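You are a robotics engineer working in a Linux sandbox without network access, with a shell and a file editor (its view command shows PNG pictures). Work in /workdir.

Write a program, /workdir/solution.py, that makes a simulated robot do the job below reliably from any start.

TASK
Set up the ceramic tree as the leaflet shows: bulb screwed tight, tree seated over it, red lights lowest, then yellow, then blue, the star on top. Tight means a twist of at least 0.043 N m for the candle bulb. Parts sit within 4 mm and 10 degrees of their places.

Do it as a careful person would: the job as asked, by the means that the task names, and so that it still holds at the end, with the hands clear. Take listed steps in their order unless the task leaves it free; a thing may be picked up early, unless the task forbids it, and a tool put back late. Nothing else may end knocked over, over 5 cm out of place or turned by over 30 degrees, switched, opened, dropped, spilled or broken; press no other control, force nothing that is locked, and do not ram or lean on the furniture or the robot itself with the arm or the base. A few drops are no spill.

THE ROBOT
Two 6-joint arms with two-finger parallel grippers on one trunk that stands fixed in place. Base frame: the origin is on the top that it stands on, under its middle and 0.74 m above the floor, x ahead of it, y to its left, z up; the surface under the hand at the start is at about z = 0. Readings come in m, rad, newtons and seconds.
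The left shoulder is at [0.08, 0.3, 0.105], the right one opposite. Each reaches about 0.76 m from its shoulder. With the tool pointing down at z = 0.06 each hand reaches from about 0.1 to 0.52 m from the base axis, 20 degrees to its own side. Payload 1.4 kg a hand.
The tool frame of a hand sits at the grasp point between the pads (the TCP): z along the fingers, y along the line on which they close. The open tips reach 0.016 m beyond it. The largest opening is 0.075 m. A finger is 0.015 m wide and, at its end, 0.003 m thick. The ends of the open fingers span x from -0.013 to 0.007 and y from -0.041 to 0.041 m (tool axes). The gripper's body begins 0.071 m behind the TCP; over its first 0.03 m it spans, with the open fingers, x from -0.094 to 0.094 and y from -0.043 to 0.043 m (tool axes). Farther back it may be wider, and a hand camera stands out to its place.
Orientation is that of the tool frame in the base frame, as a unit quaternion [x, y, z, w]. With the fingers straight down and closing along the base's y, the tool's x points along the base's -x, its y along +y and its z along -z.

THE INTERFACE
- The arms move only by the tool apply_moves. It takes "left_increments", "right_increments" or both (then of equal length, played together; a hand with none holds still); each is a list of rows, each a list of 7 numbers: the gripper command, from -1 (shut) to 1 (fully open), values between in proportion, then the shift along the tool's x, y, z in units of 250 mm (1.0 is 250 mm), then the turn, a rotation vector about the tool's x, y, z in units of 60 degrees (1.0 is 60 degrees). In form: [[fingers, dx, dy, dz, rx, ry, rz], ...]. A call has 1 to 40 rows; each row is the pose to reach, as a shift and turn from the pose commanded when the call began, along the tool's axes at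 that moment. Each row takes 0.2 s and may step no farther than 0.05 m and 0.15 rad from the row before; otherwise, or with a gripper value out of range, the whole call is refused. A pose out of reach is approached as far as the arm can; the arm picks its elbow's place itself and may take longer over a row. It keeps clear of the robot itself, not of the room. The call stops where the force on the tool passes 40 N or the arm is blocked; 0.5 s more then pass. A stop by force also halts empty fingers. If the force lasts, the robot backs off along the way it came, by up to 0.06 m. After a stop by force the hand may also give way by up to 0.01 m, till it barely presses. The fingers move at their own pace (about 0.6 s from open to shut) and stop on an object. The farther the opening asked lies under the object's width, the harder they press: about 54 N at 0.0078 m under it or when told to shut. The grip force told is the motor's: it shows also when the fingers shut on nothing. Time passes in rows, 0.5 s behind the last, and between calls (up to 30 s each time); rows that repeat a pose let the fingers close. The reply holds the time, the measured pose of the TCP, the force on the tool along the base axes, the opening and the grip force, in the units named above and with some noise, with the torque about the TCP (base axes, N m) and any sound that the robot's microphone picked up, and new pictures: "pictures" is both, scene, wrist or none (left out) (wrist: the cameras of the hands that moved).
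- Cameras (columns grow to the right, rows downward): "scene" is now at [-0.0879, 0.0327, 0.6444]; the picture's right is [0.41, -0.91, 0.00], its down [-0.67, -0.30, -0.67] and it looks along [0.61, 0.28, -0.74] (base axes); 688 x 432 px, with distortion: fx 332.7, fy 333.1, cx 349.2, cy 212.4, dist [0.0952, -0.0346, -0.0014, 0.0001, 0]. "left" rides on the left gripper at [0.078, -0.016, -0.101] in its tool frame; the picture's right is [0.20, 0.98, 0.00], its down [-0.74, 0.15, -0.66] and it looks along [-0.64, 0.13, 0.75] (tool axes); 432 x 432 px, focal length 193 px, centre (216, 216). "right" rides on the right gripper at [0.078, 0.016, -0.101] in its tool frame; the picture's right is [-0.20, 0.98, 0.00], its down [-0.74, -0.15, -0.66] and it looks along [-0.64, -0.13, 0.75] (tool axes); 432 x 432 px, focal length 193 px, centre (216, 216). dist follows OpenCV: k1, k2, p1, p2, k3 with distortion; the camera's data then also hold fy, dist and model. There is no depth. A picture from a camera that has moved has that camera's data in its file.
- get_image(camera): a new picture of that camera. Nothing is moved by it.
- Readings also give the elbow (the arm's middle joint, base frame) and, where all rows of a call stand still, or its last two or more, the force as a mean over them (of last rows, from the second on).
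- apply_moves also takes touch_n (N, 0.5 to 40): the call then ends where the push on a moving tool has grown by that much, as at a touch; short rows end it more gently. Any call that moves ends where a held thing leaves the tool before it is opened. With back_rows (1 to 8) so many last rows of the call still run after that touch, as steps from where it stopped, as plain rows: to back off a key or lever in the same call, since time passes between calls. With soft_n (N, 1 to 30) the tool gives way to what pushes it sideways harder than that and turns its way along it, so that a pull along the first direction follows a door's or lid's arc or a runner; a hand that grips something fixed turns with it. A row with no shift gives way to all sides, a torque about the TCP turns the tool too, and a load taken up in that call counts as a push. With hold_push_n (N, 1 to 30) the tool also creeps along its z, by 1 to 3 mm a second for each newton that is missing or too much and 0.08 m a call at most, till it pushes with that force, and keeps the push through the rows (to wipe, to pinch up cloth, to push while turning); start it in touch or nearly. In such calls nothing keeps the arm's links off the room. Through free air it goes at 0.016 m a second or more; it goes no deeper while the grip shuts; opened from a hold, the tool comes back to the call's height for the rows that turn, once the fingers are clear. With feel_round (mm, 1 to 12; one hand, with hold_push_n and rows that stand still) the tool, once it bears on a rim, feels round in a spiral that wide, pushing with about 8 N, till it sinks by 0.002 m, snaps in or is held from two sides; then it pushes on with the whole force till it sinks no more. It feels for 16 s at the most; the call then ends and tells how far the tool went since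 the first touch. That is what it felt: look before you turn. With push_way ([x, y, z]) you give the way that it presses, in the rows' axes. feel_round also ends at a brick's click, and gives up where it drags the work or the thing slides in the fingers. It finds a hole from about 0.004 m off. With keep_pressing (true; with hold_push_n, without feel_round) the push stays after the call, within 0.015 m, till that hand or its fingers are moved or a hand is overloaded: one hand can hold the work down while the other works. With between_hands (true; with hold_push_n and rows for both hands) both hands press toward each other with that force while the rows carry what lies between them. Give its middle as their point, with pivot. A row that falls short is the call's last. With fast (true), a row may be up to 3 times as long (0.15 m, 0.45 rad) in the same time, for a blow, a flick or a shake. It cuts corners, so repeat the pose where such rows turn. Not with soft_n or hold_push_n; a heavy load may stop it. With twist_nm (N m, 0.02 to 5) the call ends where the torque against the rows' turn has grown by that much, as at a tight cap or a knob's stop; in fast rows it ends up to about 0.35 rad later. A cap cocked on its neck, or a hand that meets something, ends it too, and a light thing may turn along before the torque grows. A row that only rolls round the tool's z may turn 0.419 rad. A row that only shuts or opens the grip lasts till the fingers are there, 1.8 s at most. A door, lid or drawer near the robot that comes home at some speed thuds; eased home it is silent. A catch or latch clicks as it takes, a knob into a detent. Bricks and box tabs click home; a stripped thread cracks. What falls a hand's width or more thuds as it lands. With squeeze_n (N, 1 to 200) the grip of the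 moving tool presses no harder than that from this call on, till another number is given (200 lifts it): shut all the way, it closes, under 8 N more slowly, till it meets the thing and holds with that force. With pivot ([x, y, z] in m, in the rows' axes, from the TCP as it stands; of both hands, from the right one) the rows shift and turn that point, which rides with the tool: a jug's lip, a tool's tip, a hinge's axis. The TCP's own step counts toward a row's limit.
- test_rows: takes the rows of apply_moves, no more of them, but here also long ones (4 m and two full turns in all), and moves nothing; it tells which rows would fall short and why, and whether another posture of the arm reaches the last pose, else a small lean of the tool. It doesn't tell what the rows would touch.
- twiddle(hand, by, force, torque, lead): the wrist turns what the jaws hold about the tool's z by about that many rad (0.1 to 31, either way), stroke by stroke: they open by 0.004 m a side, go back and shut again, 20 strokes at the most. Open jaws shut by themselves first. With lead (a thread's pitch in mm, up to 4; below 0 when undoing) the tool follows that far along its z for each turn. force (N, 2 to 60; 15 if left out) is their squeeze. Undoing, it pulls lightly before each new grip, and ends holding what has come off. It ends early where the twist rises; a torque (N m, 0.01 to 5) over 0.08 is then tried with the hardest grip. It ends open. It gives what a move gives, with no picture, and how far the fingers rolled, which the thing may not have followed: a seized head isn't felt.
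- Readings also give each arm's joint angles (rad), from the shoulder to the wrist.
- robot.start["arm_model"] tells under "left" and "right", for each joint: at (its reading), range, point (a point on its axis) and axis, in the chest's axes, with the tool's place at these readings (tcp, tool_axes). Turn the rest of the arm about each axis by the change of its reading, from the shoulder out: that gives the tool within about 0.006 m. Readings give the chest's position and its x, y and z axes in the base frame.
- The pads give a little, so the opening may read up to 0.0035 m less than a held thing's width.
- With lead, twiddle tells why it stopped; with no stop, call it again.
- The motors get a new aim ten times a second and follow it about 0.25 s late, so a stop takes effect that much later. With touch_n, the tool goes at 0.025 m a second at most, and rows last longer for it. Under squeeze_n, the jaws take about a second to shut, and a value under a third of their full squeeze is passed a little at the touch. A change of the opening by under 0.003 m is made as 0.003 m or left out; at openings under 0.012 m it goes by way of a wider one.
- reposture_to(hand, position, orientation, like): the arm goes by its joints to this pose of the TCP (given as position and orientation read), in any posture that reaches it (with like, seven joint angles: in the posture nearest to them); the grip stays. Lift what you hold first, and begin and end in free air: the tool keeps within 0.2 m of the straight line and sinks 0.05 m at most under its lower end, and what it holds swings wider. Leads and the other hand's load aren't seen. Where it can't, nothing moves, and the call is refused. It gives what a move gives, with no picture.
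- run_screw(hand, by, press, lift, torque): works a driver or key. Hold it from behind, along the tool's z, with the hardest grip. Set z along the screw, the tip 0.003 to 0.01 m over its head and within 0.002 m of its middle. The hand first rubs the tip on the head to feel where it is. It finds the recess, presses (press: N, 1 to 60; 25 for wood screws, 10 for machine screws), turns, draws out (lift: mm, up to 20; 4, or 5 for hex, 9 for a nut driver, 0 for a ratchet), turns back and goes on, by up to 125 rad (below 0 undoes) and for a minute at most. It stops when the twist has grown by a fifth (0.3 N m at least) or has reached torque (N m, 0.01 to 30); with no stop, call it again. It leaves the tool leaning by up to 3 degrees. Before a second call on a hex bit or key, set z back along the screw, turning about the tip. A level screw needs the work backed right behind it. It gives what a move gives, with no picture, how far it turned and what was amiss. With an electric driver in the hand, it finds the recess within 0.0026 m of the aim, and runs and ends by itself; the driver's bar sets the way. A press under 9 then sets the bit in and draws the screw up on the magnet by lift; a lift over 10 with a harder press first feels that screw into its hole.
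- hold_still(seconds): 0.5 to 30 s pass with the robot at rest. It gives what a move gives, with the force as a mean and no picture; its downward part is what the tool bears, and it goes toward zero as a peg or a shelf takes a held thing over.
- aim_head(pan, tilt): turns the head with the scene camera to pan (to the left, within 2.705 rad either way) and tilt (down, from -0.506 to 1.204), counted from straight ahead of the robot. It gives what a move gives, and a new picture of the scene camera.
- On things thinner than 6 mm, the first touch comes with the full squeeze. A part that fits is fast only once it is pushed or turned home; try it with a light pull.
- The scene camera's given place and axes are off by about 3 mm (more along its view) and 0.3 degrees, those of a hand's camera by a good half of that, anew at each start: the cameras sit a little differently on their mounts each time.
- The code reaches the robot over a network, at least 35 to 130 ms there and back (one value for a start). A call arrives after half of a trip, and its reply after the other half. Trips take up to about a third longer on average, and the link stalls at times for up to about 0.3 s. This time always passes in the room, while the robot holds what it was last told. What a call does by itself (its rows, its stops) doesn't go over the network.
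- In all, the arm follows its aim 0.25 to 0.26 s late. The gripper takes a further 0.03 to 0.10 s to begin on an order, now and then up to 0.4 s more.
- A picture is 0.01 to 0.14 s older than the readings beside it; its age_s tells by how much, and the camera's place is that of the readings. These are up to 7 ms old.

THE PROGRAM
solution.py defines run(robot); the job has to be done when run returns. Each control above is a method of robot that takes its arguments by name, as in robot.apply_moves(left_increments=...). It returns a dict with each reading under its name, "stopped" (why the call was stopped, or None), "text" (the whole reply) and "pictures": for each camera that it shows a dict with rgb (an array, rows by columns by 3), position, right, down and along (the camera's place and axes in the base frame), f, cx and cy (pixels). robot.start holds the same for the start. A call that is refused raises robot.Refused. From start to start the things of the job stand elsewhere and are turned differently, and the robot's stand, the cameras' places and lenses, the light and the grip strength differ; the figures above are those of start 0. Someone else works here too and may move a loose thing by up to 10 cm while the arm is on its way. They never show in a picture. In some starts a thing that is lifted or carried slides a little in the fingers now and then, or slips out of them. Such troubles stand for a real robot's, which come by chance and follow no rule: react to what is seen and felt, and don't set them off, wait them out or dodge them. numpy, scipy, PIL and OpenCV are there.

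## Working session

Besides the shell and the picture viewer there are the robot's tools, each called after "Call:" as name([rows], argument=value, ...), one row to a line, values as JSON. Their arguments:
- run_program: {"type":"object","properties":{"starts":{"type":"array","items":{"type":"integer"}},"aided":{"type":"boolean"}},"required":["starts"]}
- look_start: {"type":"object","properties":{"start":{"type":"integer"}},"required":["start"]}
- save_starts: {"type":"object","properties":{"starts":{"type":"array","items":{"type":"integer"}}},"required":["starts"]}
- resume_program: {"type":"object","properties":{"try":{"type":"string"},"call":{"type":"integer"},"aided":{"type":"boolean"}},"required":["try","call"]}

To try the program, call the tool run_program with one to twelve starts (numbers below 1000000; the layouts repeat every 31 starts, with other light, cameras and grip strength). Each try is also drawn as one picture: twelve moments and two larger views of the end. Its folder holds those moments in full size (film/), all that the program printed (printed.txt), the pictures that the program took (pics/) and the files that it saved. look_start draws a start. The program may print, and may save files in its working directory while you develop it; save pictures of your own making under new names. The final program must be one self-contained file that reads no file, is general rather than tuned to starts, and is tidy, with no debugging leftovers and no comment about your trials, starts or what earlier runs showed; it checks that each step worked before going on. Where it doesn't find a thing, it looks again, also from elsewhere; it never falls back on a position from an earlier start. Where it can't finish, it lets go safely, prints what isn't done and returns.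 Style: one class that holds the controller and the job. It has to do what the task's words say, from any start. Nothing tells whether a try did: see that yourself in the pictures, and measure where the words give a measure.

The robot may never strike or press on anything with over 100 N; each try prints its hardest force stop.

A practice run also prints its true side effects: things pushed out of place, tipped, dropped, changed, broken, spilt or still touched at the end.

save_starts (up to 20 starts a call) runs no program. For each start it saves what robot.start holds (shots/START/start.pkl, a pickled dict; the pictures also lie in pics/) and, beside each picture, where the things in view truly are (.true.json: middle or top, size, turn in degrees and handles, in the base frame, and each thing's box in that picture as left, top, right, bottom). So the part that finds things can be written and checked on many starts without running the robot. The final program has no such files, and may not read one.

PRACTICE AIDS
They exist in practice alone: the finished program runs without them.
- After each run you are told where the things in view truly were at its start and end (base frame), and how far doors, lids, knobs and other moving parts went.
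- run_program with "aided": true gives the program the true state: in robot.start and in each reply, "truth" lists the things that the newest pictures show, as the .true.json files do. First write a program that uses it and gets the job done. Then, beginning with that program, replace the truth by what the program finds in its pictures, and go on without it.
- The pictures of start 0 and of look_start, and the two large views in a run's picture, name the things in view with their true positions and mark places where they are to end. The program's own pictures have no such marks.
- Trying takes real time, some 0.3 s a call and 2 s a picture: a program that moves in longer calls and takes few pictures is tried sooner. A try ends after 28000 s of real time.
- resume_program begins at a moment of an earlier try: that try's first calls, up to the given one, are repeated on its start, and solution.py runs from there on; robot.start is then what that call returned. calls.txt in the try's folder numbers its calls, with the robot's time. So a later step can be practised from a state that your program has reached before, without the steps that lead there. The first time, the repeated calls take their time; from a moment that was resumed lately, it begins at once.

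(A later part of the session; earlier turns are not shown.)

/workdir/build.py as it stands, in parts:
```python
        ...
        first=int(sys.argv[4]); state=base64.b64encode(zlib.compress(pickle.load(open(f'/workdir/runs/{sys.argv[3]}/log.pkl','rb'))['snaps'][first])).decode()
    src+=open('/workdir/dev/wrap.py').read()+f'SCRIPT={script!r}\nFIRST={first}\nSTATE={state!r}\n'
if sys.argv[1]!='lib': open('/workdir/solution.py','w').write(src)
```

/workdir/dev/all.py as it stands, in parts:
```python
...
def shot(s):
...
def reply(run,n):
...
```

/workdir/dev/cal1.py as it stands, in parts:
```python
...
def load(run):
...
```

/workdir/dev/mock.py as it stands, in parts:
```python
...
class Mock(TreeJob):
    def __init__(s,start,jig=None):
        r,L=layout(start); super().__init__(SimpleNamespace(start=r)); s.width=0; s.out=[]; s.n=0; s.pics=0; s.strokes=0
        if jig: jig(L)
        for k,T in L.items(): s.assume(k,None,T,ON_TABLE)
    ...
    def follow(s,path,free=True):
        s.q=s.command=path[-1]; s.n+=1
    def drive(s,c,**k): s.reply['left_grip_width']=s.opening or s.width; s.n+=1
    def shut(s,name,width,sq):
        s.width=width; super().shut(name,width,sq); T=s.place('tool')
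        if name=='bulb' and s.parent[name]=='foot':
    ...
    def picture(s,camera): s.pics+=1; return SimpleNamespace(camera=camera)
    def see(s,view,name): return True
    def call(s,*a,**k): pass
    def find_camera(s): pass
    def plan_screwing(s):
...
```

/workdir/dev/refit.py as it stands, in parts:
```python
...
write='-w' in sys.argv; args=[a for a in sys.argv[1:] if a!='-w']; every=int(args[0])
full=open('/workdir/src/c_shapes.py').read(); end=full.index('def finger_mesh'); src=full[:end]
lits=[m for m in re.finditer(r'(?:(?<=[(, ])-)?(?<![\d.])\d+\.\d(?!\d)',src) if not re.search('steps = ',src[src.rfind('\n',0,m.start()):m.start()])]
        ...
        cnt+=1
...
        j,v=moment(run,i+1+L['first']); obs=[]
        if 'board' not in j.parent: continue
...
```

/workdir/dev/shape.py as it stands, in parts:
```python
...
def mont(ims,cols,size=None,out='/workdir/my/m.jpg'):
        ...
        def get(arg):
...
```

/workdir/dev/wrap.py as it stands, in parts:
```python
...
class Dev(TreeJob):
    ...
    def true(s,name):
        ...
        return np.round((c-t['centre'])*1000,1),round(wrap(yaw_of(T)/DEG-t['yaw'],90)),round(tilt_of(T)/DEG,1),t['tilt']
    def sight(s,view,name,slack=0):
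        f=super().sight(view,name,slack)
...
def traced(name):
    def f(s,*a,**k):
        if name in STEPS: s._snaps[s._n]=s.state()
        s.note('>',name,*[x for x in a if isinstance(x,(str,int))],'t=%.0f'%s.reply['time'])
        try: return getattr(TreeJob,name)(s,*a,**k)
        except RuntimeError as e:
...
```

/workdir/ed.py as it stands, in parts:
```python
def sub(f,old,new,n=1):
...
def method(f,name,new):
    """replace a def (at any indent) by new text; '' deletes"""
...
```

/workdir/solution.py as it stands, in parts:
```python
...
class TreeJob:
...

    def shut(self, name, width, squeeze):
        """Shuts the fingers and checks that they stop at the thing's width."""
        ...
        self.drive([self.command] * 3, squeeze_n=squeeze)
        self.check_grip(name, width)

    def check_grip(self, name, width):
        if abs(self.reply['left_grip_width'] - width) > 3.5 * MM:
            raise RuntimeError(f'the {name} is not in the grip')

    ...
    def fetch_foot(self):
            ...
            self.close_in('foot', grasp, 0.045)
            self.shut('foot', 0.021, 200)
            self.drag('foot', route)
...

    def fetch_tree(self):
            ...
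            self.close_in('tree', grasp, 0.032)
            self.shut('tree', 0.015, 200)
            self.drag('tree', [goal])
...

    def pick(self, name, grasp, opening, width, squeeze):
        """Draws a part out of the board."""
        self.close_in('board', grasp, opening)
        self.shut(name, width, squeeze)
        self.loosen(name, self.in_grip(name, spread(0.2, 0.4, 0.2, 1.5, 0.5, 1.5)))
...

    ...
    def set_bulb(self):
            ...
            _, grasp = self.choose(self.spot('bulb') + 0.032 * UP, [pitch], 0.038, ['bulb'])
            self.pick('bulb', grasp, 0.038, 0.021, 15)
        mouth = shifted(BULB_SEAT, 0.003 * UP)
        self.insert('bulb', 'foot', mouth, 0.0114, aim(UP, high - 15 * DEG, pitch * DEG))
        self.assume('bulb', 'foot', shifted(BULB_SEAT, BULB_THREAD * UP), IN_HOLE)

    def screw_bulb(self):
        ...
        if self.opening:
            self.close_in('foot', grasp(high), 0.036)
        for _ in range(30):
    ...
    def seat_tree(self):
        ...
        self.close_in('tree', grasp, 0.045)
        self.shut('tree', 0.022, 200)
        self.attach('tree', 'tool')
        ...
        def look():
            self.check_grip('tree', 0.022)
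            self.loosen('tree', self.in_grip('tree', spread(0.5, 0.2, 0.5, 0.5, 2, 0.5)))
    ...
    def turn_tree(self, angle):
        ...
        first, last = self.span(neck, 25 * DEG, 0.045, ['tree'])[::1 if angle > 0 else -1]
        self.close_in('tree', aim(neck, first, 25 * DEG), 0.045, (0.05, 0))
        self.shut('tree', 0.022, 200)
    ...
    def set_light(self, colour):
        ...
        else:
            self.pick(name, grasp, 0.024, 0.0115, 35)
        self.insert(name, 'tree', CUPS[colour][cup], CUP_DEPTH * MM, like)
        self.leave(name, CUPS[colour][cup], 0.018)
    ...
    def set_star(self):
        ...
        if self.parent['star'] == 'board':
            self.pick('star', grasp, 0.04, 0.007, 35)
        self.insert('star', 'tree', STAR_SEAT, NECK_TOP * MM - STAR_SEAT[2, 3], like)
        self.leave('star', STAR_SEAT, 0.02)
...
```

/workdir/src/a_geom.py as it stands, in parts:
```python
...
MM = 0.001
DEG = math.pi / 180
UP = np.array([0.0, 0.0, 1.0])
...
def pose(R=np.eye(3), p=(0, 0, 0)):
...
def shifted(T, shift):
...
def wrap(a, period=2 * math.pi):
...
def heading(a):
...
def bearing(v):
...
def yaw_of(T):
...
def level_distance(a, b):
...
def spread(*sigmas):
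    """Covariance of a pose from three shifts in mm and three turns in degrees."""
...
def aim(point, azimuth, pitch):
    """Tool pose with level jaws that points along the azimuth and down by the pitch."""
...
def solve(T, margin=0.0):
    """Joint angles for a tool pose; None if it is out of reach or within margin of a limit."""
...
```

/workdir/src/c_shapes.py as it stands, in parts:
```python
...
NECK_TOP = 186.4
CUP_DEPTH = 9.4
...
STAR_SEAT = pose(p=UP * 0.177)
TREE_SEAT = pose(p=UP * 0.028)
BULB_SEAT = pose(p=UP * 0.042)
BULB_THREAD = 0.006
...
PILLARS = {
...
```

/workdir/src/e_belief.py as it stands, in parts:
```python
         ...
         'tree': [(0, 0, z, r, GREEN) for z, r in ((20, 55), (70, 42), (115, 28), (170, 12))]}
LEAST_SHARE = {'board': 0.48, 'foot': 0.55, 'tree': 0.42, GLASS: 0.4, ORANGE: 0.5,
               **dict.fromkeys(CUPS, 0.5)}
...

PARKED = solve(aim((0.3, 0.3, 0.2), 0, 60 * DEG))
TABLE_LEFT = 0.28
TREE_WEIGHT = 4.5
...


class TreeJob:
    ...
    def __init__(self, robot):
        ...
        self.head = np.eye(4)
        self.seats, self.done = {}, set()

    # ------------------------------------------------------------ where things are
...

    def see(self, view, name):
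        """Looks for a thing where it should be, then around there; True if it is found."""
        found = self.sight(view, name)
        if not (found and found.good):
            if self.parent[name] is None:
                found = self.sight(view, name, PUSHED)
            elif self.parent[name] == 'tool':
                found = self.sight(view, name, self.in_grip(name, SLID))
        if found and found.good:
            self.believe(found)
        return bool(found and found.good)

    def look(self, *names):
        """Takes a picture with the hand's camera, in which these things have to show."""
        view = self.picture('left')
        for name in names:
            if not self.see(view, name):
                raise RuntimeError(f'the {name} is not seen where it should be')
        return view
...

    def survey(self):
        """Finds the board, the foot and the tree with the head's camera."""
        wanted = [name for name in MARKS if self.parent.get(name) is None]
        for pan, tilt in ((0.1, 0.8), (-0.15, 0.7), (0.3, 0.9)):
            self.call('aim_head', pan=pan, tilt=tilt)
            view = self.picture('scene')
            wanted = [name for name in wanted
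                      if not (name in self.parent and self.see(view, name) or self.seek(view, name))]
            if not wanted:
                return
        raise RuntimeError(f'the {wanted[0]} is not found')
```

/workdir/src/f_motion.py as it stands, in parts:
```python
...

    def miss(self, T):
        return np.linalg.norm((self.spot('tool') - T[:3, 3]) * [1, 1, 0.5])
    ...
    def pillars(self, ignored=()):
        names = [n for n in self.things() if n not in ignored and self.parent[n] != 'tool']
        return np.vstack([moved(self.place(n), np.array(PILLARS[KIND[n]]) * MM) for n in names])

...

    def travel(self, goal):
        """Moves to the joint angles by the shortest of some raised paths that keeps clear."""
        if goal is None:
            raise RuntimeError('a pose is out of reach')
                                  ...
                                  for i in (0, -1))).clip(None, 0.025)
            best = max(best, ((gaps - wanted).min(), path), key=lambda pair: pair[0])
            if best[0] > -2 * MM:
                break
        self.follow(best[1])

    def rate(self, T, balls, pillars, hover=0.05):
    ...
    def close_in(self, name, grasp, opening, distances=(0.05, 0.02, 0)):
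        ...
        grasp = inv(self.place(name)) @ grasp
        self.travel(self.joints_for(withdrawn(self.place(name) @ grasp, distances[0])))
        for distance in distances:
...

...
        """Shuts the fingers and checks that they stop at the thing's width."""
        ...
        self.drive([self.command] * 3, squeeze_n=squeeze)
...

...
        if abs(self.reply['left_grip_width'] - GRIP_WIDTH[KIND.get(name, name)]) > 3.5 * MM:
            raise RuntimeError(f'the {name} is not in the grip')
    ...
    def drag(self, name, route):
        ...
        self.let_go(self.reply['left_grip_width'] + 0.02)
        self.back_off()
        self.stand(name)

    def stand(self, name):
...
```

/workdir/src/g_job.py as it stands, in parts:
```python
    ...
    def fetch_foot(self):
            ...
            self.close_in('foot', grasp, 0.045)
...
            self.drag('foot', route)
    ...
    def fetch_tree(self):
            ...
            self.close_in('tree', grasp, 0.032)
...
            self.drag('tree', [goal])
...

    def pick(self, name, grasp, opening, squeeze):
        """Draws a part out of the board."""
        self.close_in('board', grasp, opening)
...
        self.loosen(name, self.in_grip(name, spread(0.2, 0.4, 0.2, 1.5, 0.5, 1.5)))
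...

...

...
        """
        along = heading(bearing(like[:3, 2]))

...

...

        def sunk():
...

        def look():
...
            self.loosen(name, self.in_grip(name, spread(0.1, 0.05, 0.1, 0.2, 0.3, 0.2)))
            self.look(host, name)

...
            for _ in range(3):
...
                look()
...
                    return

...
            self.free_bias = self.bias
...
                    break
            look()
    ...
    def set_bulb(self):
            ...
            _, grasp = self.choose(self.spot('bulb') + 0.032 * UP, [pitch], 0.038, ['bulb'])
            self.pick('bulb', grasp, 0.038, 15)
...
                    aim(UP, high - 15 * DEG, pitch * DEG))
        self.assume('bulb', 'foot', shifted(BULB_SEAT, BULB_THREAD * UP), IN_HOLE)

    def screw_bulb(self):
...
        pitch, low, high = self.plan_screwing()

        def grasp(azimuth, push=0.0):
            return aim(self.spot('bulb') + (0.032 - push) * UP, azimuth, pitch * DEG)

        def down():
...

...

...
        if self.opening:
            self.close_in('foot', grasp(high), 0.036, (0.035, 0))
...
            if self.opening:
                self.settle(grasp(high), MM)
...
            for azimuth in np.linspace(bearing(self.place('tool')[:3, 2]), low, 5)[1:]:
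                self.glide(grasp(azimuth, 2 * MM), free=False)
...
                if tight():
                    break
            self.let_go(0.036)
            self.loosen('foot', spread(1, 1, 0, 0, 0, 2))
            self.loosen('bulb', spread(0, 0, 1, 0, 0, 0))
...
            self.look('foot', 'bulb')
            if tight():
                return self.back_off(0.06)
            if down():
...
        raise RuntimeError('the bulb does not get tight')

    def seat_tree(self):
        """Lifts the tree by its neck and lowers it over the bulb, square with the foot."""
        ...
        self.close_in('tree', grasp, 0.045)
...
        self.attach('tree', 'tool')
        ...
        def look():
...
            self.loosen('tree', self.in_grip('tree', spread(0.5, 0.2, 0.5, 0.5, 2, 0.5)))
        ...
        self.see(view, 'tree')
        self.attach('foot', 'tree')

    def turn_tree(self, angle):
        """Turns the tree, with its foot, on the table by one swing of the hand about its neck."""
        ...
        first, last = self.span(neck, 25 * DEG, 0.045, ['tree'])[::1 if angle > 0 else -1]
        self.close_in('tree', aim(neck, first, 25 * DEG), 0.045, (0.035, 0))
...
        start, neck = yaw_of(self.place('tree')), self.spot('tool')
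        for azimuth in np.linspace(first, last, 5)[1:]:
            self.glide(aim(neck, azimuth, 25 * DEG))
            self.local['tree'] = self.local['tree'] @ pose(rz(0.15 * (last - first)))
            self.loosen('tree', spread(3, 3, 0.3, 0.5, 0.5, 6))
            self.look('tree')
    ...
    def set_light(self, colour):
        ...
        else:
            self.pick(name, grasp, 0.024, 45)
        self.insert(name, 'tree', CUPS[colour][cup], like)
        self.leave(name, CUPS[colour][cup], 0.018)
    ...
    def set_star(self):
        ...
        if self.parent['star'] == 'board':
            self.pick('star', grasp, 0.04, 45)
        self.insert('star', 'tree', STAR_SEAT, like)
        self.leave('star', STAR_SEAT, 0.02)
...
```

```bash
cd /workdir; free -g | head -2; cat > /tmp/e.py <<'E'
exec(open('/workdir/ed.py').read())
f='g_job.py'
method(f,'insert','''
    def insert(self, name, host, seat, like):
        """Lowers the held part into a hole of its host, until its tip is well inside.

        It aims a little short, as the wrist gives way forward but hardly backward.
        """
        along = heading(bearing(like[:3, 2]))

        def mouth(nudge):
            return (self.place(host) @ seat)[:3, 3] + (CUP_DEPTH * UP + nudge * along) * MM

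        def goal(height, nudge):
            return self.holding(name, like, mouth(nudge) + height * MM * UP)

        def sunk():
            return (mouth(0) - self.spot(name))[2] / MM

        def look():
            self.check_grip(name)
            self.loosen(name, self.in_grip(name, spread(0.1, 0.05, 0.1, 0.2, 0.3, 0.2)))
            self.look(host, name)

        def hover(height, nudge, tolerance):
            for _ in range(3):
                self.settle(goal(height, nudge), 0.7 * tolerance * MM)
                look()
                if level_distance(self.spot(name), mouth(nudge)) < tolerance * MM:
                    return

        self.travel(self.joints_for(goal(22, 0)))
        hover(22, 0, 5)
        hover(9, -1, 2)
        for nudge in (-0.8, -2.3, 0.7, -3.8, 2.2, 4):
            hover(3, nudge, 0.8)
            self.free_bias = self.bias
            for depth, enough in ((5.5, 3), (10.5, 6)):
                self.glide(goal(-depth, nudge), 2 * MM, free=False)
                if sunk() < enough:
                    self.press(-2 * UP)
                if sunk() < 3:
                    break
            look()
            if sunk() > 5.5 and level_distance(self.spot(name), mouth(0)) < 6 * MM:
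                return
            self.glide(shifted(self.place('tool'), (sunk() + 6) * MM * UP), 3 * MM)
        raise RuntimeError(f'the {name} does not go in')
''')
sub(f,"""        mouth = shifted(BULB_SEAT, 0.003 * UP)
        self.insert('bulb', 'foot', mouth, 0.0114, aim(UP, high - 15 * DEG, pitch * DEG))
""","""        self.insert('bulb', 'foot', shifted(BULB_SEAT, 3.5 * MM * UP),
                    aim(UP, high - 15 * DEG, pitch * DEG))
""")
sub(f,"CUPS[colour][cup], CUP_DEPTH * MM, like)","CUPS[colour][cup], like)")
sub(f,"STAR_SEAT, NECK_TOP * MM - STAR_SEAT[2, 3], like)","STAR_SEAT, like)")
method(f,'screw_bulb','''
    def screw_bulb(self):
        """Swings the hand round the bulb, stroke by stroke, until it is down and resists."""
        pitch, low, high = self.plan_screwing()

        def grasp(azimuth, push=0.0):
            return aim(self.spot('bulb') + (0.032 - push) * UP, azimuth, pitch * DEG)

        def down():
            return self.local['bulb'][2, 3] < BULB_SEAT[2, 3] + 1.2 * MM

        def tight():
            return down() and len(twists) > 2 and np.mean(twists[-3:]) > TIGHT_READING

        twists, squeeze = [], 15
        if self.opening:
            self.close_in('foot', grasp(high), 0.036)
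        for _ in range(20):
            if self.opening:
                self.settle(grasp(high), MM)
                self.shut('bulb', squeeze)
            for azimuth in np.linspace(bearing(self.place('tool')[:3, 2]), low, 5)[1:]:
                self.glide(grasp(azimuth, 2 * MM), free=False)
                twists.append(self.reply['left_torque'][2])
                if tight():
                    break
            self.let_go(0.036)
            self.loosen('foot', spread(1, 1, 0, 0, 0, 2))
            self.loosen('bulb', spread(0, 0, 1, 0, 0, 0))
            self.settle(grasp(high), 2 * MM)
            self.look('foot', 'bulb')
            if tight():
                return self.back_off(0.06)
            if down():
                squeeze = min(squeeze + 3, 27)
        raise RuntimeError('the bulb does not get tight')
''')
sub('e_belief.py',"TREE_WEIGHT = 4.5\n","""TREE_WEIGHT = 4.5
# Twice the twist that is asked for, on top of what the joints' friction shows in the reading.
TIGHT_READING = 2 * 0.043 + 0.045
GRIP_WIDTH = {'foot': 0.021, 'tree': 0.022, 'cup': 0.015, GLASS: 0.021, ORANGE: 0.007,
              **dict.fromkeys(CUPS, 0.0115)}
""")
sub(f,"self.shut('foot', 0.021, 200)","self.shut('foot')")
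sub(f,"self.shut('tree', 0.015, 200)","self.shut('cup')")
sub(f,"self.shut('tree', 0.022, 200)","self.shut('tree')",2)
sub(f,"self.check_grip('tree', 0.022)","self.check_grip('tree')")
sub(f,"opening, width, squeeze):","opening, squeeze):")
sub(f,"self.shut(name, width, squeeze)","self.shut(name, squeeze)")
sub(f,"self.check_grip(name, width)","self.check_grip(name)")
sub(f,"0.038, 0.021, 15)","0.038, 15)"); sub(f,"0.024, 0.0115, 35)","0.024, 45)"); sub(f,"0.04, 0.007, 35)","0.04, 45)")
f='f_motion.py'
sub(f,"def shut(self, name, width, squeeze):","def shut(self, name, squeeze=200):")
sub(f,"self.check_grip(name, width)","self.check_grip(name)")
sub(f,"def check_grip(self, name, width):","def check_grip(self, name):")
sub(f,"- width) > 3.5 * MM","- GRIP_WIDTH[KIND.get(name, name)]) > 3.5 * MM")
sub('g_job.py',"0.045, (0.05, 0))","0.045, (0.035, 0))")
sub('g_job.py',"grasp(high), 0.036)","grasp(high), 0.036, (0.035, 0))")
sub('c_shapes.py',"BULB_SEAT = pose(p=UP * 0.042)","BULB_SEAT = pose(p=UP * 0.042)")
E
python3 /tmp/e.py; python3 - <<'E'
exec(open('/workdir/ed.py').read())
sub('dev/refit.py',"        if cnt%every: continue\n","        if cnt%every and not (r['left_finger_force']>3 and any(t['name'] in('tree star','candle bulb') and t['foot_top_z'][0]>0.05 for t in r['truth'])): continue\n")
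E
time python3 dev/refit.py 4 018_start2 018_start3 018_start8
```

```text
               total        used        free      shared  buff/cache   available
Mem:               3           0           3           0           0           3
195 pictures 89 numbers
2 step 0.25 {('foot', False): (129, 0.87), ('tree', False): (171, 0.67), ('board', False): (94, 0.81), (11, False): (13, 0.89), (7, False): (31, 0.75), (4, False): (119, 0.83), (5, False): (155, 0.77), (6, False): (205, 0.86), (11, True): (15, 0.85), ('tree', True): (6, 0.58), (4, True): (16, 0.84), (5, True): (17, 0.78), (6, True): (17, 0.85), (7, True): (17, 0.79)}
2 step 0.40 {('foot', False): (129, 0.88), ('tree', False): (171, 0.67), ('board', False): (94, 0.81), (11, False): (13, 0.89), (7, False): (31, 0.76), (4, False): (118, 0.83), (5, False): (155, 0.77), (6, False): (205, 0.86), (11, True): (15, 0.86), ('tree', True): (6, 0.58), (4, True): (16, 0.83), (5, True): (17, 0.77), (6, True): (17, 0.85), (7, True): (17, 0.8)}
TIERS = ((73.1, 0.3, 38.9, 48, 5.8, -0.1, 7.2, 3.0), (57.7, 44.8, 27.8, 92, 2.4, 1.3, 7.1, 2.4),
         (42.6, 87.8, 12.1, 135, 1.7, 2.0, 6.2, 2.1), (30.1, 125.0, 11.0, 154, 10.0, 15.0, 4.6, 2.6))
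NECK_TOP = 186.6
CUP_DEPTH = 9.5
STEM = [(0, 0), (1.7, 0), (2.2, 1.4), (2.4, 10)]
    return lathe(wall + [(4.0, top), (2.6, top - 1.2), (2.9, top - 10), (0, top - 10)],
    cup = holed([(0, -8), (3.1, -8), (7.7, -2.0), (7.6, 7.9), (5.5, CUP_DEPTH)], CUP_DEPTH, 12)
    neck = holed([(11.4, 152), (11.5, NECK_TOP - 1), (10.8, NECK_TOP)], NECK_TOP, 24)
    side, rim, top = 20.7, 10.5, 51.9
    dome = lathe([(0, 5), (68.0, 5.7), (64.2, 15), (55.2, 24), (45.0, 28), (0, 28)], WHITE, 40)
    socket = lathe([(rim + 1, 39.05), (rim, 39.15), (rim, top), (4.9, top), (6, 43), (0, 43)],
                  + [placed(hole(6.5 if colour == GLASS else 2.9), pose(p=(x * MM, y * MM, 0)))
    return lathe(STEM + [(5.0, 10.0), (5.8, 12), (6.1, 17), (5.8, 22), (4.2, 27), (1.6, 31.9),
    return lathe([(0, 0), (2.4, 0), (5.8, 2.8), (5, 11), (8.1, 12.7), (11.0, 19.9), (11.0, 24),
                  (10.7, 32), (8.1, 42), (2.1, 49.7), (0, 49.4)], [BRASS] * 3 + [GLASS] * 7)
    corners = np.tile([21.1, 10.2], 5)[:, None] * np.c_[np.cos(a), np.sin(a)]
    plate = loft([np.c_[corners * size, np.full(10, 3.1 * side)]
    stem = lathe(STEM + [(5.7, 9.9), (5.8, 13), (4.7, 20), (1.6, 27)], ORANGE, 12)
    return joined([placed(plate, pose(rx(math.pi / 2), 35.9 * MM * UP)), stem])
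real	1m49.181s
user	2m53.116s
sys	0m2.366s
```

```bash
cd /workdir; cp my/c_shapes.py src/c_shapes.py; cat > /tmp/e.py <<'E'
exec(open('/workdir/ed.py').read())
f='c_shapes.py'
sub(f,"(2.4, 0), (5.8, 2.8), (5, 11)","(2.4, 0), (5.3, 2.0), (5.3, 11)")
sub(f,"(2.1, 49.7), (0, 49.4)","(2.1, 49.7), (0, 49.7)")
sub(f,"10.5, 51.9","10.5, 52.5"); sub(f,"(4.9, top), (6, 43)","(6, top), (6, 43)")
sub('f_motion.py',"    def miss(self, T):",'''    def press(self, force):
        """Leans on what the tool touches with a light force."""
        self.load = self.load + force
        self.follow([self.q] * 4, free=False)
        self.load = self.load - force

    def miss(self, T):''')
sub('dev/mock.py',"""    def shut(s,name,width,sq):
        s.width=width; super().shut(name,width,sq);""","""    def shut(s,name,sq=200):
        s.width=GRIP_WIDTH[KIND.get(name,name)]; super().shut(name,sq);""")
sub('dev/mock.py',"        s.q=s.command=path[-1]; s.n+=1","        s.q=s.command=path[-1]; s.n+=1; s.qs+=list(path[::3])+[path[-1]]")
sub('dev/mock.py',"s.strokes=0\n","s.strokes=0; s.qs=[]\n")
E
python3 /tmp/e.py; cat > /tmp/a.py <<'E'
exec(open('/workdir/dev/all.py').read())
for s in range(31):
    if s==26: continue
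    r=shot(s); L=[t for t in r['truth'] if t['name']=='tree leaflet']
    for cam in ('right','left'):
        t=json.load(open(f'/workdir/shots/{s}/pics/000_{cam}.true.json'))
        L+=[x for v in t.values() if isinstance(v,list) for x in v if isinstance(x,dict) and x['name']=='tree leaflet']
    print(s,[(L[0]['centre'][:2],L[0]['yaw'])] if L else None,end='; ')
ims=[]
for s in (13,19):
    im=cv2.imread(f'shots/{s}/pics/000_scene.png'); ims.append((255*(im/255)**0.7).astype(np.uint8)); print('\n',s,[(t['name'],t['centre']) for t in shot(s)['truth'] if t['name']!='peg light'])
mont(ims,2)
E
python3 /tmp/a.py
```

```text
0 None; 1 None; 2 None; 3 None; 4 None; 5 None; 6 None; 7 None; 8 None; 9 None; 10 None; 11 None; 12 None; 13 None; 14 None; 15 None; 16 None; 17 None; 18 None; 19 None; 20 None; 21 None; 22 None; 23 None; 24 None; 25 None; 27 None; 28 None; 29 None; 30 None; 
 13 [('tree foot', [0.57, 0.029, 0.027]), ('glazed tree', [0.776, -0.023, 0.094]), ('tree star', [0.25, -0.03, 0.035]), ('candle bulb', [0.228, 0.031, 0.029])]

 19 [('tree foot', [0.592, 0.029, 0.027]), ('glazed tree', [0.764, 0.024, 0.094]), ('tree star', [0.302, -0.016, 0.035]), ('candle bulb', [0.243, 0.015, 0.029])]
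```

View /workdir/my/m.jpg

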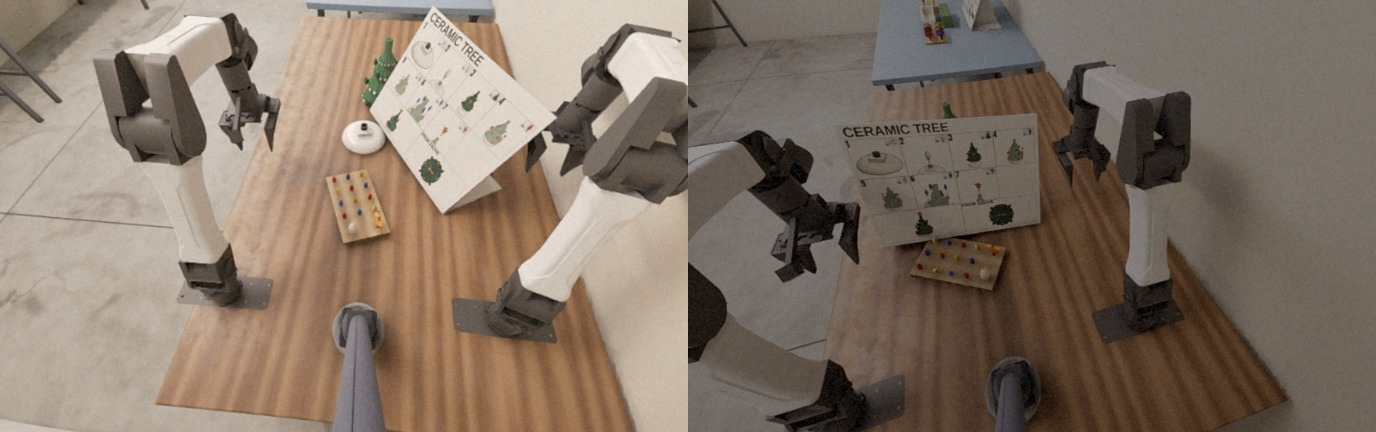

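```bash
cd /workdir; cat > /tmp/e.py <<'E'
exec(open('/workdir/ed.py').read())
f='e_belief.py'
sub(f,"{'board': 0.48, 'foot': 0.55, 'tree': 0.42, GLASS","{'board': 0.42, 'foot': 0.52, 'tree': 0.4, GLASS")
sub(f,"solve(aim((0.3, 0.3, 0.2), 0, 60 * DEG))","solve(aim((0.27, 0.28, 0.2), -35 * DEG, 65 * DEG))")
method(f,'see','''
    def see(self, view, name):
        """Looks for a thing where it should be, then around there.

        Gives True if it is found, False if it is missing and None if its place is out of sight.
        """
        found = self.sight(view, name)
        if found is None or found.count < (20 if name in HOLES else 60):
            return None
        if (not found.good or found.surprise > 4) and self.parent[name] in (None, 'tool'):
            slack = self.in_grip(name, SLID) if self.parent[name] else PUSHED
            wider = self.sight(view, name, slack)
            if wider and wider.good:
                found = wider
        if found.good:
            self.believe(found)
        return bool(found.good)
''')
method(f,'survey','''
    def survey(self):
        """Parks the arm and finds the board, the foot and the tree with both cameras."""
        self.travel(PARKED)
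        names = wanted = [name for name in MARKS if self.parent.get(name) is None]
        for pan, tilt in ((0.1, 0.8), (-0.15, 0.7), (0.3, 0.9)):
            self.call('aim_head', pan=pan, tilt=tilt)
            view = self.picture('scene')
            wanted = [name for name in wanted if not self.seek(view, name)]
            if not wanted:
                break
        view = self.picture('left')
        for name in names:
            if name not in wanted:
                found = self.sight(view, name)
                if found and found.good:
                    self.believe(found)
        wanted = [name for name in wanted if not self.seek(view, name)]
        if wanted:
            raise RuntimeError(f'the {wanted[0]} is not found')
''')
sub(f,'''True if it is found."""
        yaws =''','''True if it is found."""
        if name in self.parent and self.see(view, name):
            return True
        yaws =''')
f='f_motion.py'
sub(f,'''    def travel(self, goal):
        """Moves to the joint angles by the shortest of some raised paths that keeps clear."""
''','''    def travel(self, goal, toward=None):
        """Moves to the joint angles by the shortest of some raised paths that keeps clear.

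        On the way toward the tree, which is tall enough to be hit, it makes sure of its place.
        """
''')
sub(f,"""            best = max(best, ((gaps - wanted).min(), path), key=lambda pair: pair[0])
            if best[0] > -2 * MM:
                break
        self.follow(best[1])
""","""            best = max(best, ((gaps - wanted).min(), path, points), key=lambda option: option[0])
            if best[0] > -2 * MM:
                break
        _, path, points = best
        far = (np.linalg.norm(points[1:] - points[-1], axis=1) > 0.09).sum() * (toward == 'tree')
        if far:
            self.follow(path[:far])
            before = self.spot(toward)
            if self.see(self.picture('left'), toward) is False \\
                    or level_distance(self.spot(toward), before) > 0.012:
                raise RuntimeError(f'the {toward} has moved')
        self.follow(path[far:])
""")
sub(f,"return np.vstack([moved(self.place(n), np.array(PILLARS[KIND[n]]) * MM) for n in names])","""return np.vstack([np.zeros((0, 4))]
                         + [moved(self.place(n), np.array(PILLARS[KIND[n]]) * MM) for n in names])""")
sub(f,"@ grasp, distances[0])))","@ grasp, distances[0])), name)")
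f='g_job.py'
sub(f,"""        self.travel(self.joints_for(goal(22, 0)))
        hover(22, 0, 5)
        hover(9, -1, 2)
""","""        self.travel(self.joints_for(goal(24, 0)), host)
        hover(14, -1, 3)
""")
sub(f,"""        start, neck = yaw_of(self.place('tree')), self.spot('tool')
        for azimuth in np.linspace(first, last, 5)[1:]:
""","""        start, neck = yaw_of(self.place('tree')), self.spot('tool')
        homeward = (self.home - self.spot('tree')).clip(-6 * MM, 6 * MM) * [1, 1, 0]
        for azimuth in np.linspace(first, last, 5)[1:]:
            neck = neck + homeward / 4
""")
sub(f,"        self.attach('foot', 'tree')\n","        self.attach('foot', 'tree')\n        self.home = self.spot('tree')\n")
sub(f,"        self.back_off()\n        self.travel(PARKED)\n        self.survey()","        self.back_off()\n        self.survey()")
sub('e_belief.py',"        self.seats, self.done = {}, set()\n","        self.seats, self.done, self.home = {}, set(), None\n")
sub('dev/mock.py',"    def see(s,view,name): return True\n","    def see(s,view,name): return True\n    def sight(s,*a): return None\n")
sub('dev/wrap.py',"    def sight(s,view,name,slack=0):","""    def short(s):
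        s._short=1; s.work()
    def screw_bulb(s):
        if not hasattr(s,'_short'): return TreeJob.screw_bulb(s)
        s.let_go(0.036); s.back_off(0.06)
    def next_step(s):
        if not(hasattr(s,'_short') and s.parent['foot']=='tree' and s.seats): return super().next_step()
    def sight(s,view,name,slack=0):""")
sub('dev/wrap.py',"    def f(s,*a,**k):\n","    g=getattr(Dev,name)\n    def f(s,*a,**k):\n")
sub('dev/wrap.py',"getattr(TreeJob,name)(s,*a,**k)","g(s,*a,**k)")
E
python3 /tmp/e.py; python3 dev/mock.py 8 | cut -c1-200; ./build.py dev "s.short()"
```

```text
8 r4/46  T71 r4/46  T72 r4/46 y4/46 y2/50 y2/54  T-71 y2/50 b3/50 b3/50 b2/46 b0/46 star0,42 337 210 18s
```

Call:
run_program(starts=[1,4,5,6,7,9,10,12], aided=true)

```text
start 1: the program ran to its end; ended at 318 s after 183 calls; force stops 0; side effects: none; picture: runs/019_start1/film.png
truly, at the start (base frame, m): tree foot middle [0.558, 0.019, 0.027], turned 175.0 degrees; glazed tree middle [0.755, 0.047, 0.094], turned 169.0 degrees; peg light middle [0.43, -0.022, 0.022], turned 166.0 degrees; peg light middle [0.382, -0.052, 0.022], turned 166.0 degrees; peg light middle [0.334, -0.081, 0.022], turned 166.0 degrees; peg light middle [0.314, 0.006, 0.022], turned 166.0 degrees; peg light middle [0.412, -0.1, 0.022], turned 166.0 degrees; peg light middle [0.392, -0.013, 0.022], turned 166.0 degrees; peg light middle [0.343, -0.042, 0.022], turned 166.0 degrees; peg light middle [0.295, -0.072, 0.022], turned 166.0 degrees; peg light middle [0.421, -0.061, 0.022], turned 166.0 degrees; peg light middle [0.373, -0.09, 0.022], turned 166.0 degrees; peg light middle [0.353, -0.003, 0.022], turned 166.0 degrees; peg light middle [0.304, -0.033, 0.022], turned 166.0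 degrees; tree star middle [0.252, -0.056, 0.035], turned 166.0 degrees; candle bulb middle [0.268, 0.007, 0.029], turned 166.0 degrees
truly, at the end (base frame, m): tree foot middle [0.477, 0.086, 0.027], turned 175.0 degrees; glazed tree middle [0.476, 0.086, 0.122], turned 174.0 degrees; peg light middle [0.43, -0.022, 0.022], turned 166.0 degrees; peg light middle [0.382, -0.052, 0.022], turned 166.0 degrees; peg light middle [0.429, 0.144, 0.056], turned 174.0 degrees; peg light middle [0.314, 0.006, 0.022], turned 166.0 degrees; peg light middle [0.412, -0.1, 0.022], turned 166.0 degrees; peg light middle [0.391, -0.013, 0.022], turned 166.0 degrees; peg light middle [0.343, -0.042, 0.022], turned 166.0 degrees; peg light middle [0.295, -0.072, 0.022], turned 166.0 degrees; peg light middle [0.421, -0.061, 0.022], turned 166.0 degrees; peg light middle [0.373, -0.09, 0.022], turned 166.0 degrees; peg light middle [0.353, -0.003, 0.022], turned 166.0 degrees; peg light middle [0.304, -0.033, 0.022], turned 166.0 degrees; tree star middle [0.252, -0.056, 0.035], turned 166.0 degrees; tree leaflet middle [0.59, -0.285, 0.133], turned 173.0 degrees

calls 183 pics 64 cpu 15

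start 4: the program ran to its end; ended at 318 s after 187 calls; force stops 0; side effects: none; picture: runs/019_start4/film.png
truly, at the start (base frame, m): tree foot middle [0.584, 0.047, 0.027], turned 170.0 degrees; glazed tree middle [0.769, 0.043, 0.094], turned -169.0 degrees; peg light middle [0.403, 0.131, 0.022], turned -163.0 degrees; peg light middle [0.377, 0.081, 0.022], turned -163.0 degrees; peg light middle [0.35, 0.031, 0.022], turned -163.0 degrees; peg light middle [0.288, 0.095, 0.022], turned -163.0 degrees; peg light middle [0.427, 0.054, 0.022], turned -163.0 degrees; peg light middle [0.365, 0.119, 0.022], turned -163.0 degrees; peg light middle [0.338, 0.069, 0.022], turned -163.0 degrees; peg light middle [0.312, 0.019, 0.022], turned -163.0 degrees; peg light middle [0.415, 0.093, 0.022], turned -163.0 degrees; peg light middle [0.388, 0.042, 0.022], turned -163.0 degrees; peg light middle [0.326, 0.107, 0.022], turned -163.0 degrees; peg light middle [0.3, 0.057, 0.022], turned -163.0 degrees; tree star middle [0.268, 0.01, 0.035], turned -163.0 degrees; candle bulb middle [0.248, 0.072, 0.029], turned -163.0 degrees
truly, at the end (base frame, m): tree foot middle [0.52, 0.195, 0.027], turned -172.0 degrees; glazed tree middle [0.52, 0.195, 0.122], turned -171.0 degrees; peg light middle [0.46, 0.239, 0.056], turned -169.0 degrees; peg light middle [0.376, 0.081, 0.022], turned -163.0 degrees; peg light middle [0.35, 0.031, 0.022], turned -163.0 degrees; peg light middle [0.288, 0.096, 0.022], turned -163.0 degrees; peg light middle [0.427, 0.055, 0.022], turned -163.0 degrees; peg light middle [0.365, 0.119, 0.022], turned -163.0 degrees; peg light middle [0.338, 0.069, 0.022], turned -163.0 degrees; peg light middle [0.312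, 0.019, 0.022], turned -163.0 degrees; peg light middle [0.415, 0.093, 0.022], turned -163.0 degrees; peg light middle [0.388, 0.043, 0.022], turned -163.0 degrees; peg light middle [0.326, 0.107, 0.022], turned -163.0 degrees; peg light middle [0.3, 0.057, 0.022], turned -163.0 degrees; tree star middle [0.267, 0.011, 0.035], turned -163.0 degrees; peg light board middle [0.334, 0.068, 0.008], turned -163.0 degrees

calls 187 pics 65 cpu 15

start 5: the program ran to its end; ended at 330 s after 185 calls; force stops 0; side effects: none; picture: runs/019_start5/film.png
truly, at the start (base frame, m): tree foot middle [0.57, 0.079, 0.027], turned -167.0 degrees; glazed tree middle [0.768, 0.034, 0.094], turned 156.0 degrees; peg light middle [0.414, 0.016, 0.022], turned -176.0 degrees; peg light middle [0.377, -0.027, 0.022], turned -176.0 degrees; peg light middle [0.34, -0.07, 0.022], turned -176.0 degrees; peg light middle [0.294, 0.007, 0.022], turned -176.0 degrees; peg light middle [0.42, -0.064, 0.022], turned -176.0 degrees; peg light middle [0.374, 0.013, 0.022], turned -176.0 degrees; peg light middle [0.337, -0.03, 0.022], turned -176.0 degrees; peg light middle [0.3, -0.073, 0.022], turned -176.0 degrees; peg light middle [0.417, -0.024, 0.022], turned -176.0 degrees; peg light middle [0.38, -0.067, 0.022], turned -176.0 degrees; peg light middle [0.334, 0.01, 0.022], turned -176.0 degrees; peg light middle [0.297, -0.033, 0.022], turned -176.0 degrees; tree star middle [0.255, -0.071, 0.035], turned -176.0 degrees; candle bulb middle [0.25, -0.007, 0.029], turned -176.0 degrees
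truly, at the end (base frame, m): tree foot middle [0.497, 0.109, 0.027], turned -172.0 degrees; glazed tree middle [0.496, 0.109, 0.122], turned -171.0 degrees; peg light middle [0.414, 0.016, 0.022], turned -176.0 degrees; peg light middle [0.377, -0.027, 0.022], turned -176.0 degrees; peg light middle [0.436, 0.154, 0.056], turned -151.0 degrees; peg light middle [0.294, 0.007, 0.022], turned -176.0 degrees; peg light middle [0.42, -0.064, 0.022], turned -176.0 degrees; peg light middle [0.374, 0.013, 0.022], turned -176.0 degrees; peg light middle [0.337, -0.03, 0.022], turned -176.0 degrees; peg light middle [0.3, -0.073, 0.022], turned -176.0 degrees; peg light middle [0.417, -0.024, 0.022], turned -176.0 degrees; peg light middle [0.38, -0.067, 0.022], turned -176.0 degrees; peg light middle [0.334, 0.01, 0.022], turned -176.0 degrees; peg light middle [0.297, -0.033, 0.022], turned -176.0 degrees; tree star middle [0.255, -0.071, 0.035], turned -176.0 degrees; tree leaflet middle [0.533, -0.244, 0.133], turned 173.0 degrees
136 SETBACK pick the red light 3 is not seen where it should be
calls 185 pics 68 cpu 17

start 6: the program ran to its end; ended at 284 s after 162 calls; force stops 0; side effects: none; picture: runs/019_start6/film.png
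truly, at the start (base frame, m): tree foot middle [0.58, 0.016, 0.027], turned -165.0 degrees; glazed tree middle [0.76, 0.058, 0.094], turned 173.0 degrees; peg light middle [0.425, -0.011, 0.022], turned 141.0 degrees; peg light middle [0.369, -0.017, 0.022], turned 141.0 degrees; peg light middle [0.313, -0.023, 0.022], turned 141.0 degrees; peg light middle [0.332, 0.065, 0.022], turned 141.0 degrees; peg light middle [0.375, -0.073, 0.022], turned 141.0 degrees; peg light middle [0.394, 0.014, 0.022], turned 141.0 degrees; peg light middle [0.338, 0.009, 0.022], turned 141.0 degrees; peg light middle [0.282, 0.003, 0.022], turned 141.0 degrees; peg light middle [0.4, -0.042, 0.022], turned 141.0 degrees; peg light middle [0.344, -0.048, 0.022], turned 141.0 degrees; peg light middle [0.363, 0.04, 0.022], turned 141.0 degrees; peg light middle [0.307, 0.034, 0.022], turned 141.0 degrees; tree star middle [0.25, 0.035, 0.035], turned 141.0 degrees; candle bulb middle [0.291, 0.085, 0.029], turned 141.0 degrees
truly, at the end (base frame, m): tree foot middle [0.49, 0.111, 0.027], turned -169.0 degrees; glazed tree middle [0.49, 0.111, 0.122], turned -170.0 degrees; peg light middle [0.425, -0.01, 0.022], turned 141.0 degrees; peg light middle [0.369, -0.016, 0.022], turned 141.0 degrees; peg light middle [0.313, -0.022, 0.022], turned 141.0 degrees; peg light middle [0.429, 0.154, 0.056], turned 156.0 degrees; peg light middle [0.375, -0.073, 0.022], turned 141.0 degrees; peg light middle [0.394, 0.015, 0.022], turned 141.0 degrees; peg light middle [0.338, 0.009, 0.022], turned 141.0 degrees; peg light middle [0.281, 0.003, 0.022], turned 141.0 degrees; peg light middle [0.4, -0.042, 0.022], turned 141.0 degrees; peg light middle [0.344, -0.048, 0.022], turned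 141.0 degrees; peg light middle [0.363, 0.04, 0.022], turned 141.0 degrees; peg light middle [0.307, 0.034, 0.022], turned 141.0 degrees; tree star middle [0.25, 0.035, 0.035], turned 141.0 degrees; tree leaflet middle [0.621, -0.281, 0.133], turned 169.0 degrees
42 SETBACK close_in the tree is not seen where it should be
calls 162 pics 59 cpu 14

start 7: the program ran to its end; ended at 299 s after 172 calls; force stops 0; side effects: none; picture: runs/019_start7/film.png
truly, at the start (base frame, m): tree foot middle [0.565, -0.011, 0.027], turned -167.0 degrees; glazed tree middle [0.753, -0.024, 0.094], turned -158.0 degrees; peg light middle [0.435, 0.166, 0.022], turned 180.0 degrees; peg light middle [0.395, 0.126, 0.022], turned 180.0 degrees; peg light middle [0.355, 0.086, 0.022], turned 180.0 degrees; peg light middle [0.315, 0.166, 0.022], turned 180.0 degrees; peg light middle [0.435, 0.086, 0.022], turned 180.0 degrees; peg light middle [0.395, 0.166, 0.022], turned 180.0 degrees; peg light middle [0.355, 0.126, 0.022], turned 180.0 degrees; peg light middle [0.315, 0.086, 0.022], turned 180.0 degrees; peg light middle [0.435, 0.126, 0.022], turned 180.0 degrees; peg light middle [0.395, 0.086, 0.022], turned 180.0 degrees; peg light middle [0.355, 0.166, 0.022], turned 180.0 degrees; peg light middle [0.315, 0.126, 0.022], turned 180.0 degrees; tree star middle [0.27, 0.091, 0.035], turned 180.0 degrees; candle bulb middle [0.27, 0.156, 0.029], turned 180.0 degrees
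truly, at the end (base frame, m): tree foot middle [0.402, -0.026, 0.027], turned -170.0 degrees; glazed tree middle [0.402, -0.027, 0.122], turned -170.0 degrees; peg light middle [0.434, 0.166, 0.022], turned 180.0 degrees; peg light middle [0.394, 0.126, 0.022], turned 180.0 degrees; peg light middle [0.354, 0.086, 0.022], turned 180.0 degrees; peg light middle [0.341, 0.016, 0.056], turned 167.0 degrees; peg light middle [0.434, 0.086, 0.022], turned 180.0 degrees; peg light middle [0.394, 0.166, 0.022], turned 180.0 degrees; peg light middle [0.354, 0.126, 0.022], turned 180.0 degrees; peg light middle [0.314, 0.086, 0.022], turned 180.0 degrees; peg light middle [0.434, 0.126, 0.022], turned 180.0 degrees; peg light middle [0.394, 0.086, 0.022], turned 180.0 degrees; peg light middle [0.354, 0.166, 0.022], turned 180.0 degrees; peg light middle [0.314, 0.126, 0.022], turned 180.0 degrees; tree star middle [0.269, 0.091, 0.035], turned 180.0 degrees; tree leaflet middle [0.585, -0.282, 0.133], turned -176.0 degrees

calls 172 pics 66 cpu 15

start 9: the program ran to its end; ended at 303 s after 174 calls; force stops 0; side effects: none; picture: runs/019_start9/film.png
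truly, at the start (base frame, m): tree foot middle [0.576, 0.068, 0.027], turned 177.0 degrees; glazed tree middle [0.777, -0.009, 0.094], turned -171.0 degrees; peg light middle [0.402, 0.115, 0.022], turned -164.0 degrees; peg light middle [0.375, 0.066, 0.022], turned -164.0 degrees; peg light middle [0.347, 0.016, 0.022], turned -164.0 degrees; peg light middle [0.287, 0.082, 0.022], turned -164.0 degrees; peg light middle [0.424, 0.038, 0.022], turned -164.0 degrees; peg light middle [0.363, 0.104, 0.022], turned -164.0 degrees; peg light middle [0.336, 0.055, 0.022], turned -164.0 degrees; peg light middle [0.309, 0.005, 0.022], turned -164.0 degrees; peg light middle [0.413, 0.077, 0.022], turned -164.0 degrees; peg light middle [0.386, 0.027, 0.022], turned -164.0 degrees; peg light middle [0.325, 0.093, 0.022], turned -164.0 degrees; peg light middle [0.298, 0.043, 0.022], turned -164.0 degrees; tree star middle [0.264, -0.003, 0.035], turned -164.0 degrees; candle bulb middle [0.246, 0.06, 0.029], turned -164.0 degrees
truly, at the end (base frame, m): tree foot middle [0.514, 0.193, 0.027], turned -171.0 degrees; glazed tree middle [0.514, 0.193, 0.122], turned -171.0 degrees; peg light middle [0.402, 0.115, 0.022], turned -164.0 degrees; peg light middle [0.374, 0.066, 0.022], turned -164.0 degrees; peg light middle [0.47, 0.132, 0.056], turned -69.0 degrees; peg light middle [0.286, 0.082, 0.022], turned -164.0 degrees; peg light middle [0.424, 0.038, 0.022], turned -164.0 degrees; peg light middle [0.363, 0.104, 0.022], turned -164.0 degrees; peg light middle [0.336, 0.055, 0.022], turned -164.0 degrees; peg light middle [0.309, 0.005, 0.022], turned -164.0 degrees; peg light middle [0.413, 0.077, 0.022], turned -164.0 degrees; peg light middle [0.385,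 0.027, 0.022], turned -164.0 degrees; peg light middle [0.325, 0.093, 0.022], turned -164.0 degrees; peg light middle [0.297, 0.044, 0.022], turned -164.0 degrees; tree star middle [0.264, -0.002, 0.035], turned -164.0 degrees; tree leaflet middle [0.452, -0.17, 0.133], turned -176.0 degrees

calls 174 pics 65 cpu 15

start 10: the program ran to its end; ended at 359 s after 200 calls; force stops 0; side effects: none; picture: runs/019_start10/film.png
truly, at the start (base frame, m): tree foot middle [0.584, 0.011, 0.027], turned -172.0 degrees; glazed tree middle [0.761, -0.002, 0.094], turned 176.0 degrees; peg light middle [0.409, 0.121, 0.022], turned -176.0 degrees; peg light middle [0.372, 0.079, 0.022], turned -176.0 degrees; peg light middle [0.335, 0.036, 0.022], turned -176.0 degrees; peg light middle [0.289, 0.113, 0.022], turned -176.0 degrees; peg light middle [0.414, 0.041, 0.022], turned -176.0 degrees; peg light middle [0.369, 0.118, 0.022], turned -176.0 degrees; peg light middle [0.332, 0.076, 0.022], turned -176.0 degrees; peg light middle [0.295, 0.033, 0.022], turned -176.0 degrees; peg light middle [0.412, 0.081, 0.022], turned -176.0 degrees; peg light middle [0.375, 0.039, 0.022], turned -176.0 degrees; peg light middle [0.329, 0.116, 0.022], turned -176.0 degrees; peg light middle [0.292, 0.073, 0.022], turned -176.0 degrees; tree star middle [0.249, 0.035, 0.035], turned -176.0 degrees; candle bulb middle [0.245, 0.1, 0.029], turned -176.0 degrees
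truly, at the end (base frame, m): tree foot middle [0.509, 0.188, 0.027], turned -169.0 degrees; glazed tree middle [0.508, 0.188, 0.122], turned -170.0 degrees; peg light middle [0.446, 0.231, 0.056], turned -178.0 degrees; peg light middle [0.372, 0.078, 0.022], turned -176.0 degrees; peg light middle [0.334, 0.036, 0.022], turned -176.0 degrees; peg light middle [0.289, 0.113, 0.022], turned -176.0 degrees; peg light middle [0.414, 0.041, 0.022], turned -176.0 degrees; peg light middle [0.369, 0.118, 0.022], turned -176.0 degrees; peg light middle [0.332, 0.076, 0.022], turned -176.0 degrees; peg light middle [0.295, 0.033, 0.022], turned -176.0 degrees; peg light middle [0.411, 0.081, 0.022], turned -176.0 degrees; peg light middle [0.374, 0.039, 0.022], turned -176.0 degrees; peg light middle [0.329, 0.115, 0.022], turned -176.0 degrees; peg light middle [0.292, 0.073, 0.022], turned -176.0 degrees; tree star middle [0.249, 0.035, 0.035], turned -176.0 degrees; tree leaflet middle [0.596, -0.305, 0.133], turned -171.0 degrees
46 SETBACK close_in a pose is out of reach
calls 200 pics 74 cpu 17

start 12: the program ran to its end; ended at 309 s after 181 calls; force stops 0; side effects: none; picture: runs/019_start12/film.png
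truly, at the start (base frame, m): tree foot middle [0.576, 0.016, 0.027], turned -170.0 degrees; glazed tree middle [0.778, -0.005, 0.094], turned -160.0 degrees; peg light middle [0.44, -0.007, 0.022], turned 141.0 degrees; peg light middle [0.384, -0.013, 0.022], turned 141.0 degrees; peg light middle [0.327, -0.019, 0.022], turned 141.0 degrees; peg light middle [0.347, 0.069, 0.022], turned 141.0 degrees; peg light middle [0.39, -0.069, 0.022], turned 141.0 degrees; peg light middle [0.409, 0.018, 0.022], turned 141.0 degrees; peg light middle [0.353, 0.012, 0.022], turned 141.0 degrees; peg light middle [0.296, 0.006, 0.022], turned 141.0 degrees; peg light middle [0.415, -0.038, 0.022], turned 141.0 degrees; peg light middle [0.359, -0.044, 0.022], turned 141.0 degrees; peg light middle [0.378, 0.043, 0.022], turned 141.0 degrees; peg light middle [0.322, 0.037, 0.022], turned 141.0 degrees; tree star middle [0.265, 0.039, 0.035], turned 141.0 degrees; candle bulb middle [0.305, 0.089, 0.029], turned 141.0 degrees
truly, at the end (base frame, m): tree foot middle [0.492, 0.112, 0.027], turned 179.0 degrees; glazed tree middle [0.492, 0.112, 0.122], turned -179.0 degrees; peg light middle [0.44, -0.007, 0.022], turned 141.0 degrees; peg light middle [0.383, -0.013, 0.022], turned 141.0 degrees; peg light middle [0.327, -0.019, 0.022], turned 141.0 degrees; peg light middle [0.438, 0.164, 0.056], turned 140.0 degrees; peg light middle [0.389, -0.069, 0.022], turned 141.0 degrees; peg light middle [0.408, 0.018, 0.022], turned 141.0 degrees; peg light middle [0.352, 0.012, 0.022], turned 141.0 degrees; peg light middle [0.296, 0.006, 0.022], turned 141.0 degrees; peg light middle [0.415, -0.038, 0.022], turned 141.0 degrees; peg light middle [0.358, -0.044, 0.022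], turned 141.0 degrees; peg light middle [0.377, 0.044, 0.022], turned 141.0 degrees; peg light middle [0.321, 0.038, 0.022], turned 141.0 degrees; tree star middle [0.264, 0.038, 0.035], turned 141.0 degrees; tree leaflet middle [0.607, -0.246, 0.133], turned -174.0 degrees

calls 181 pics 66 cpu 15
```

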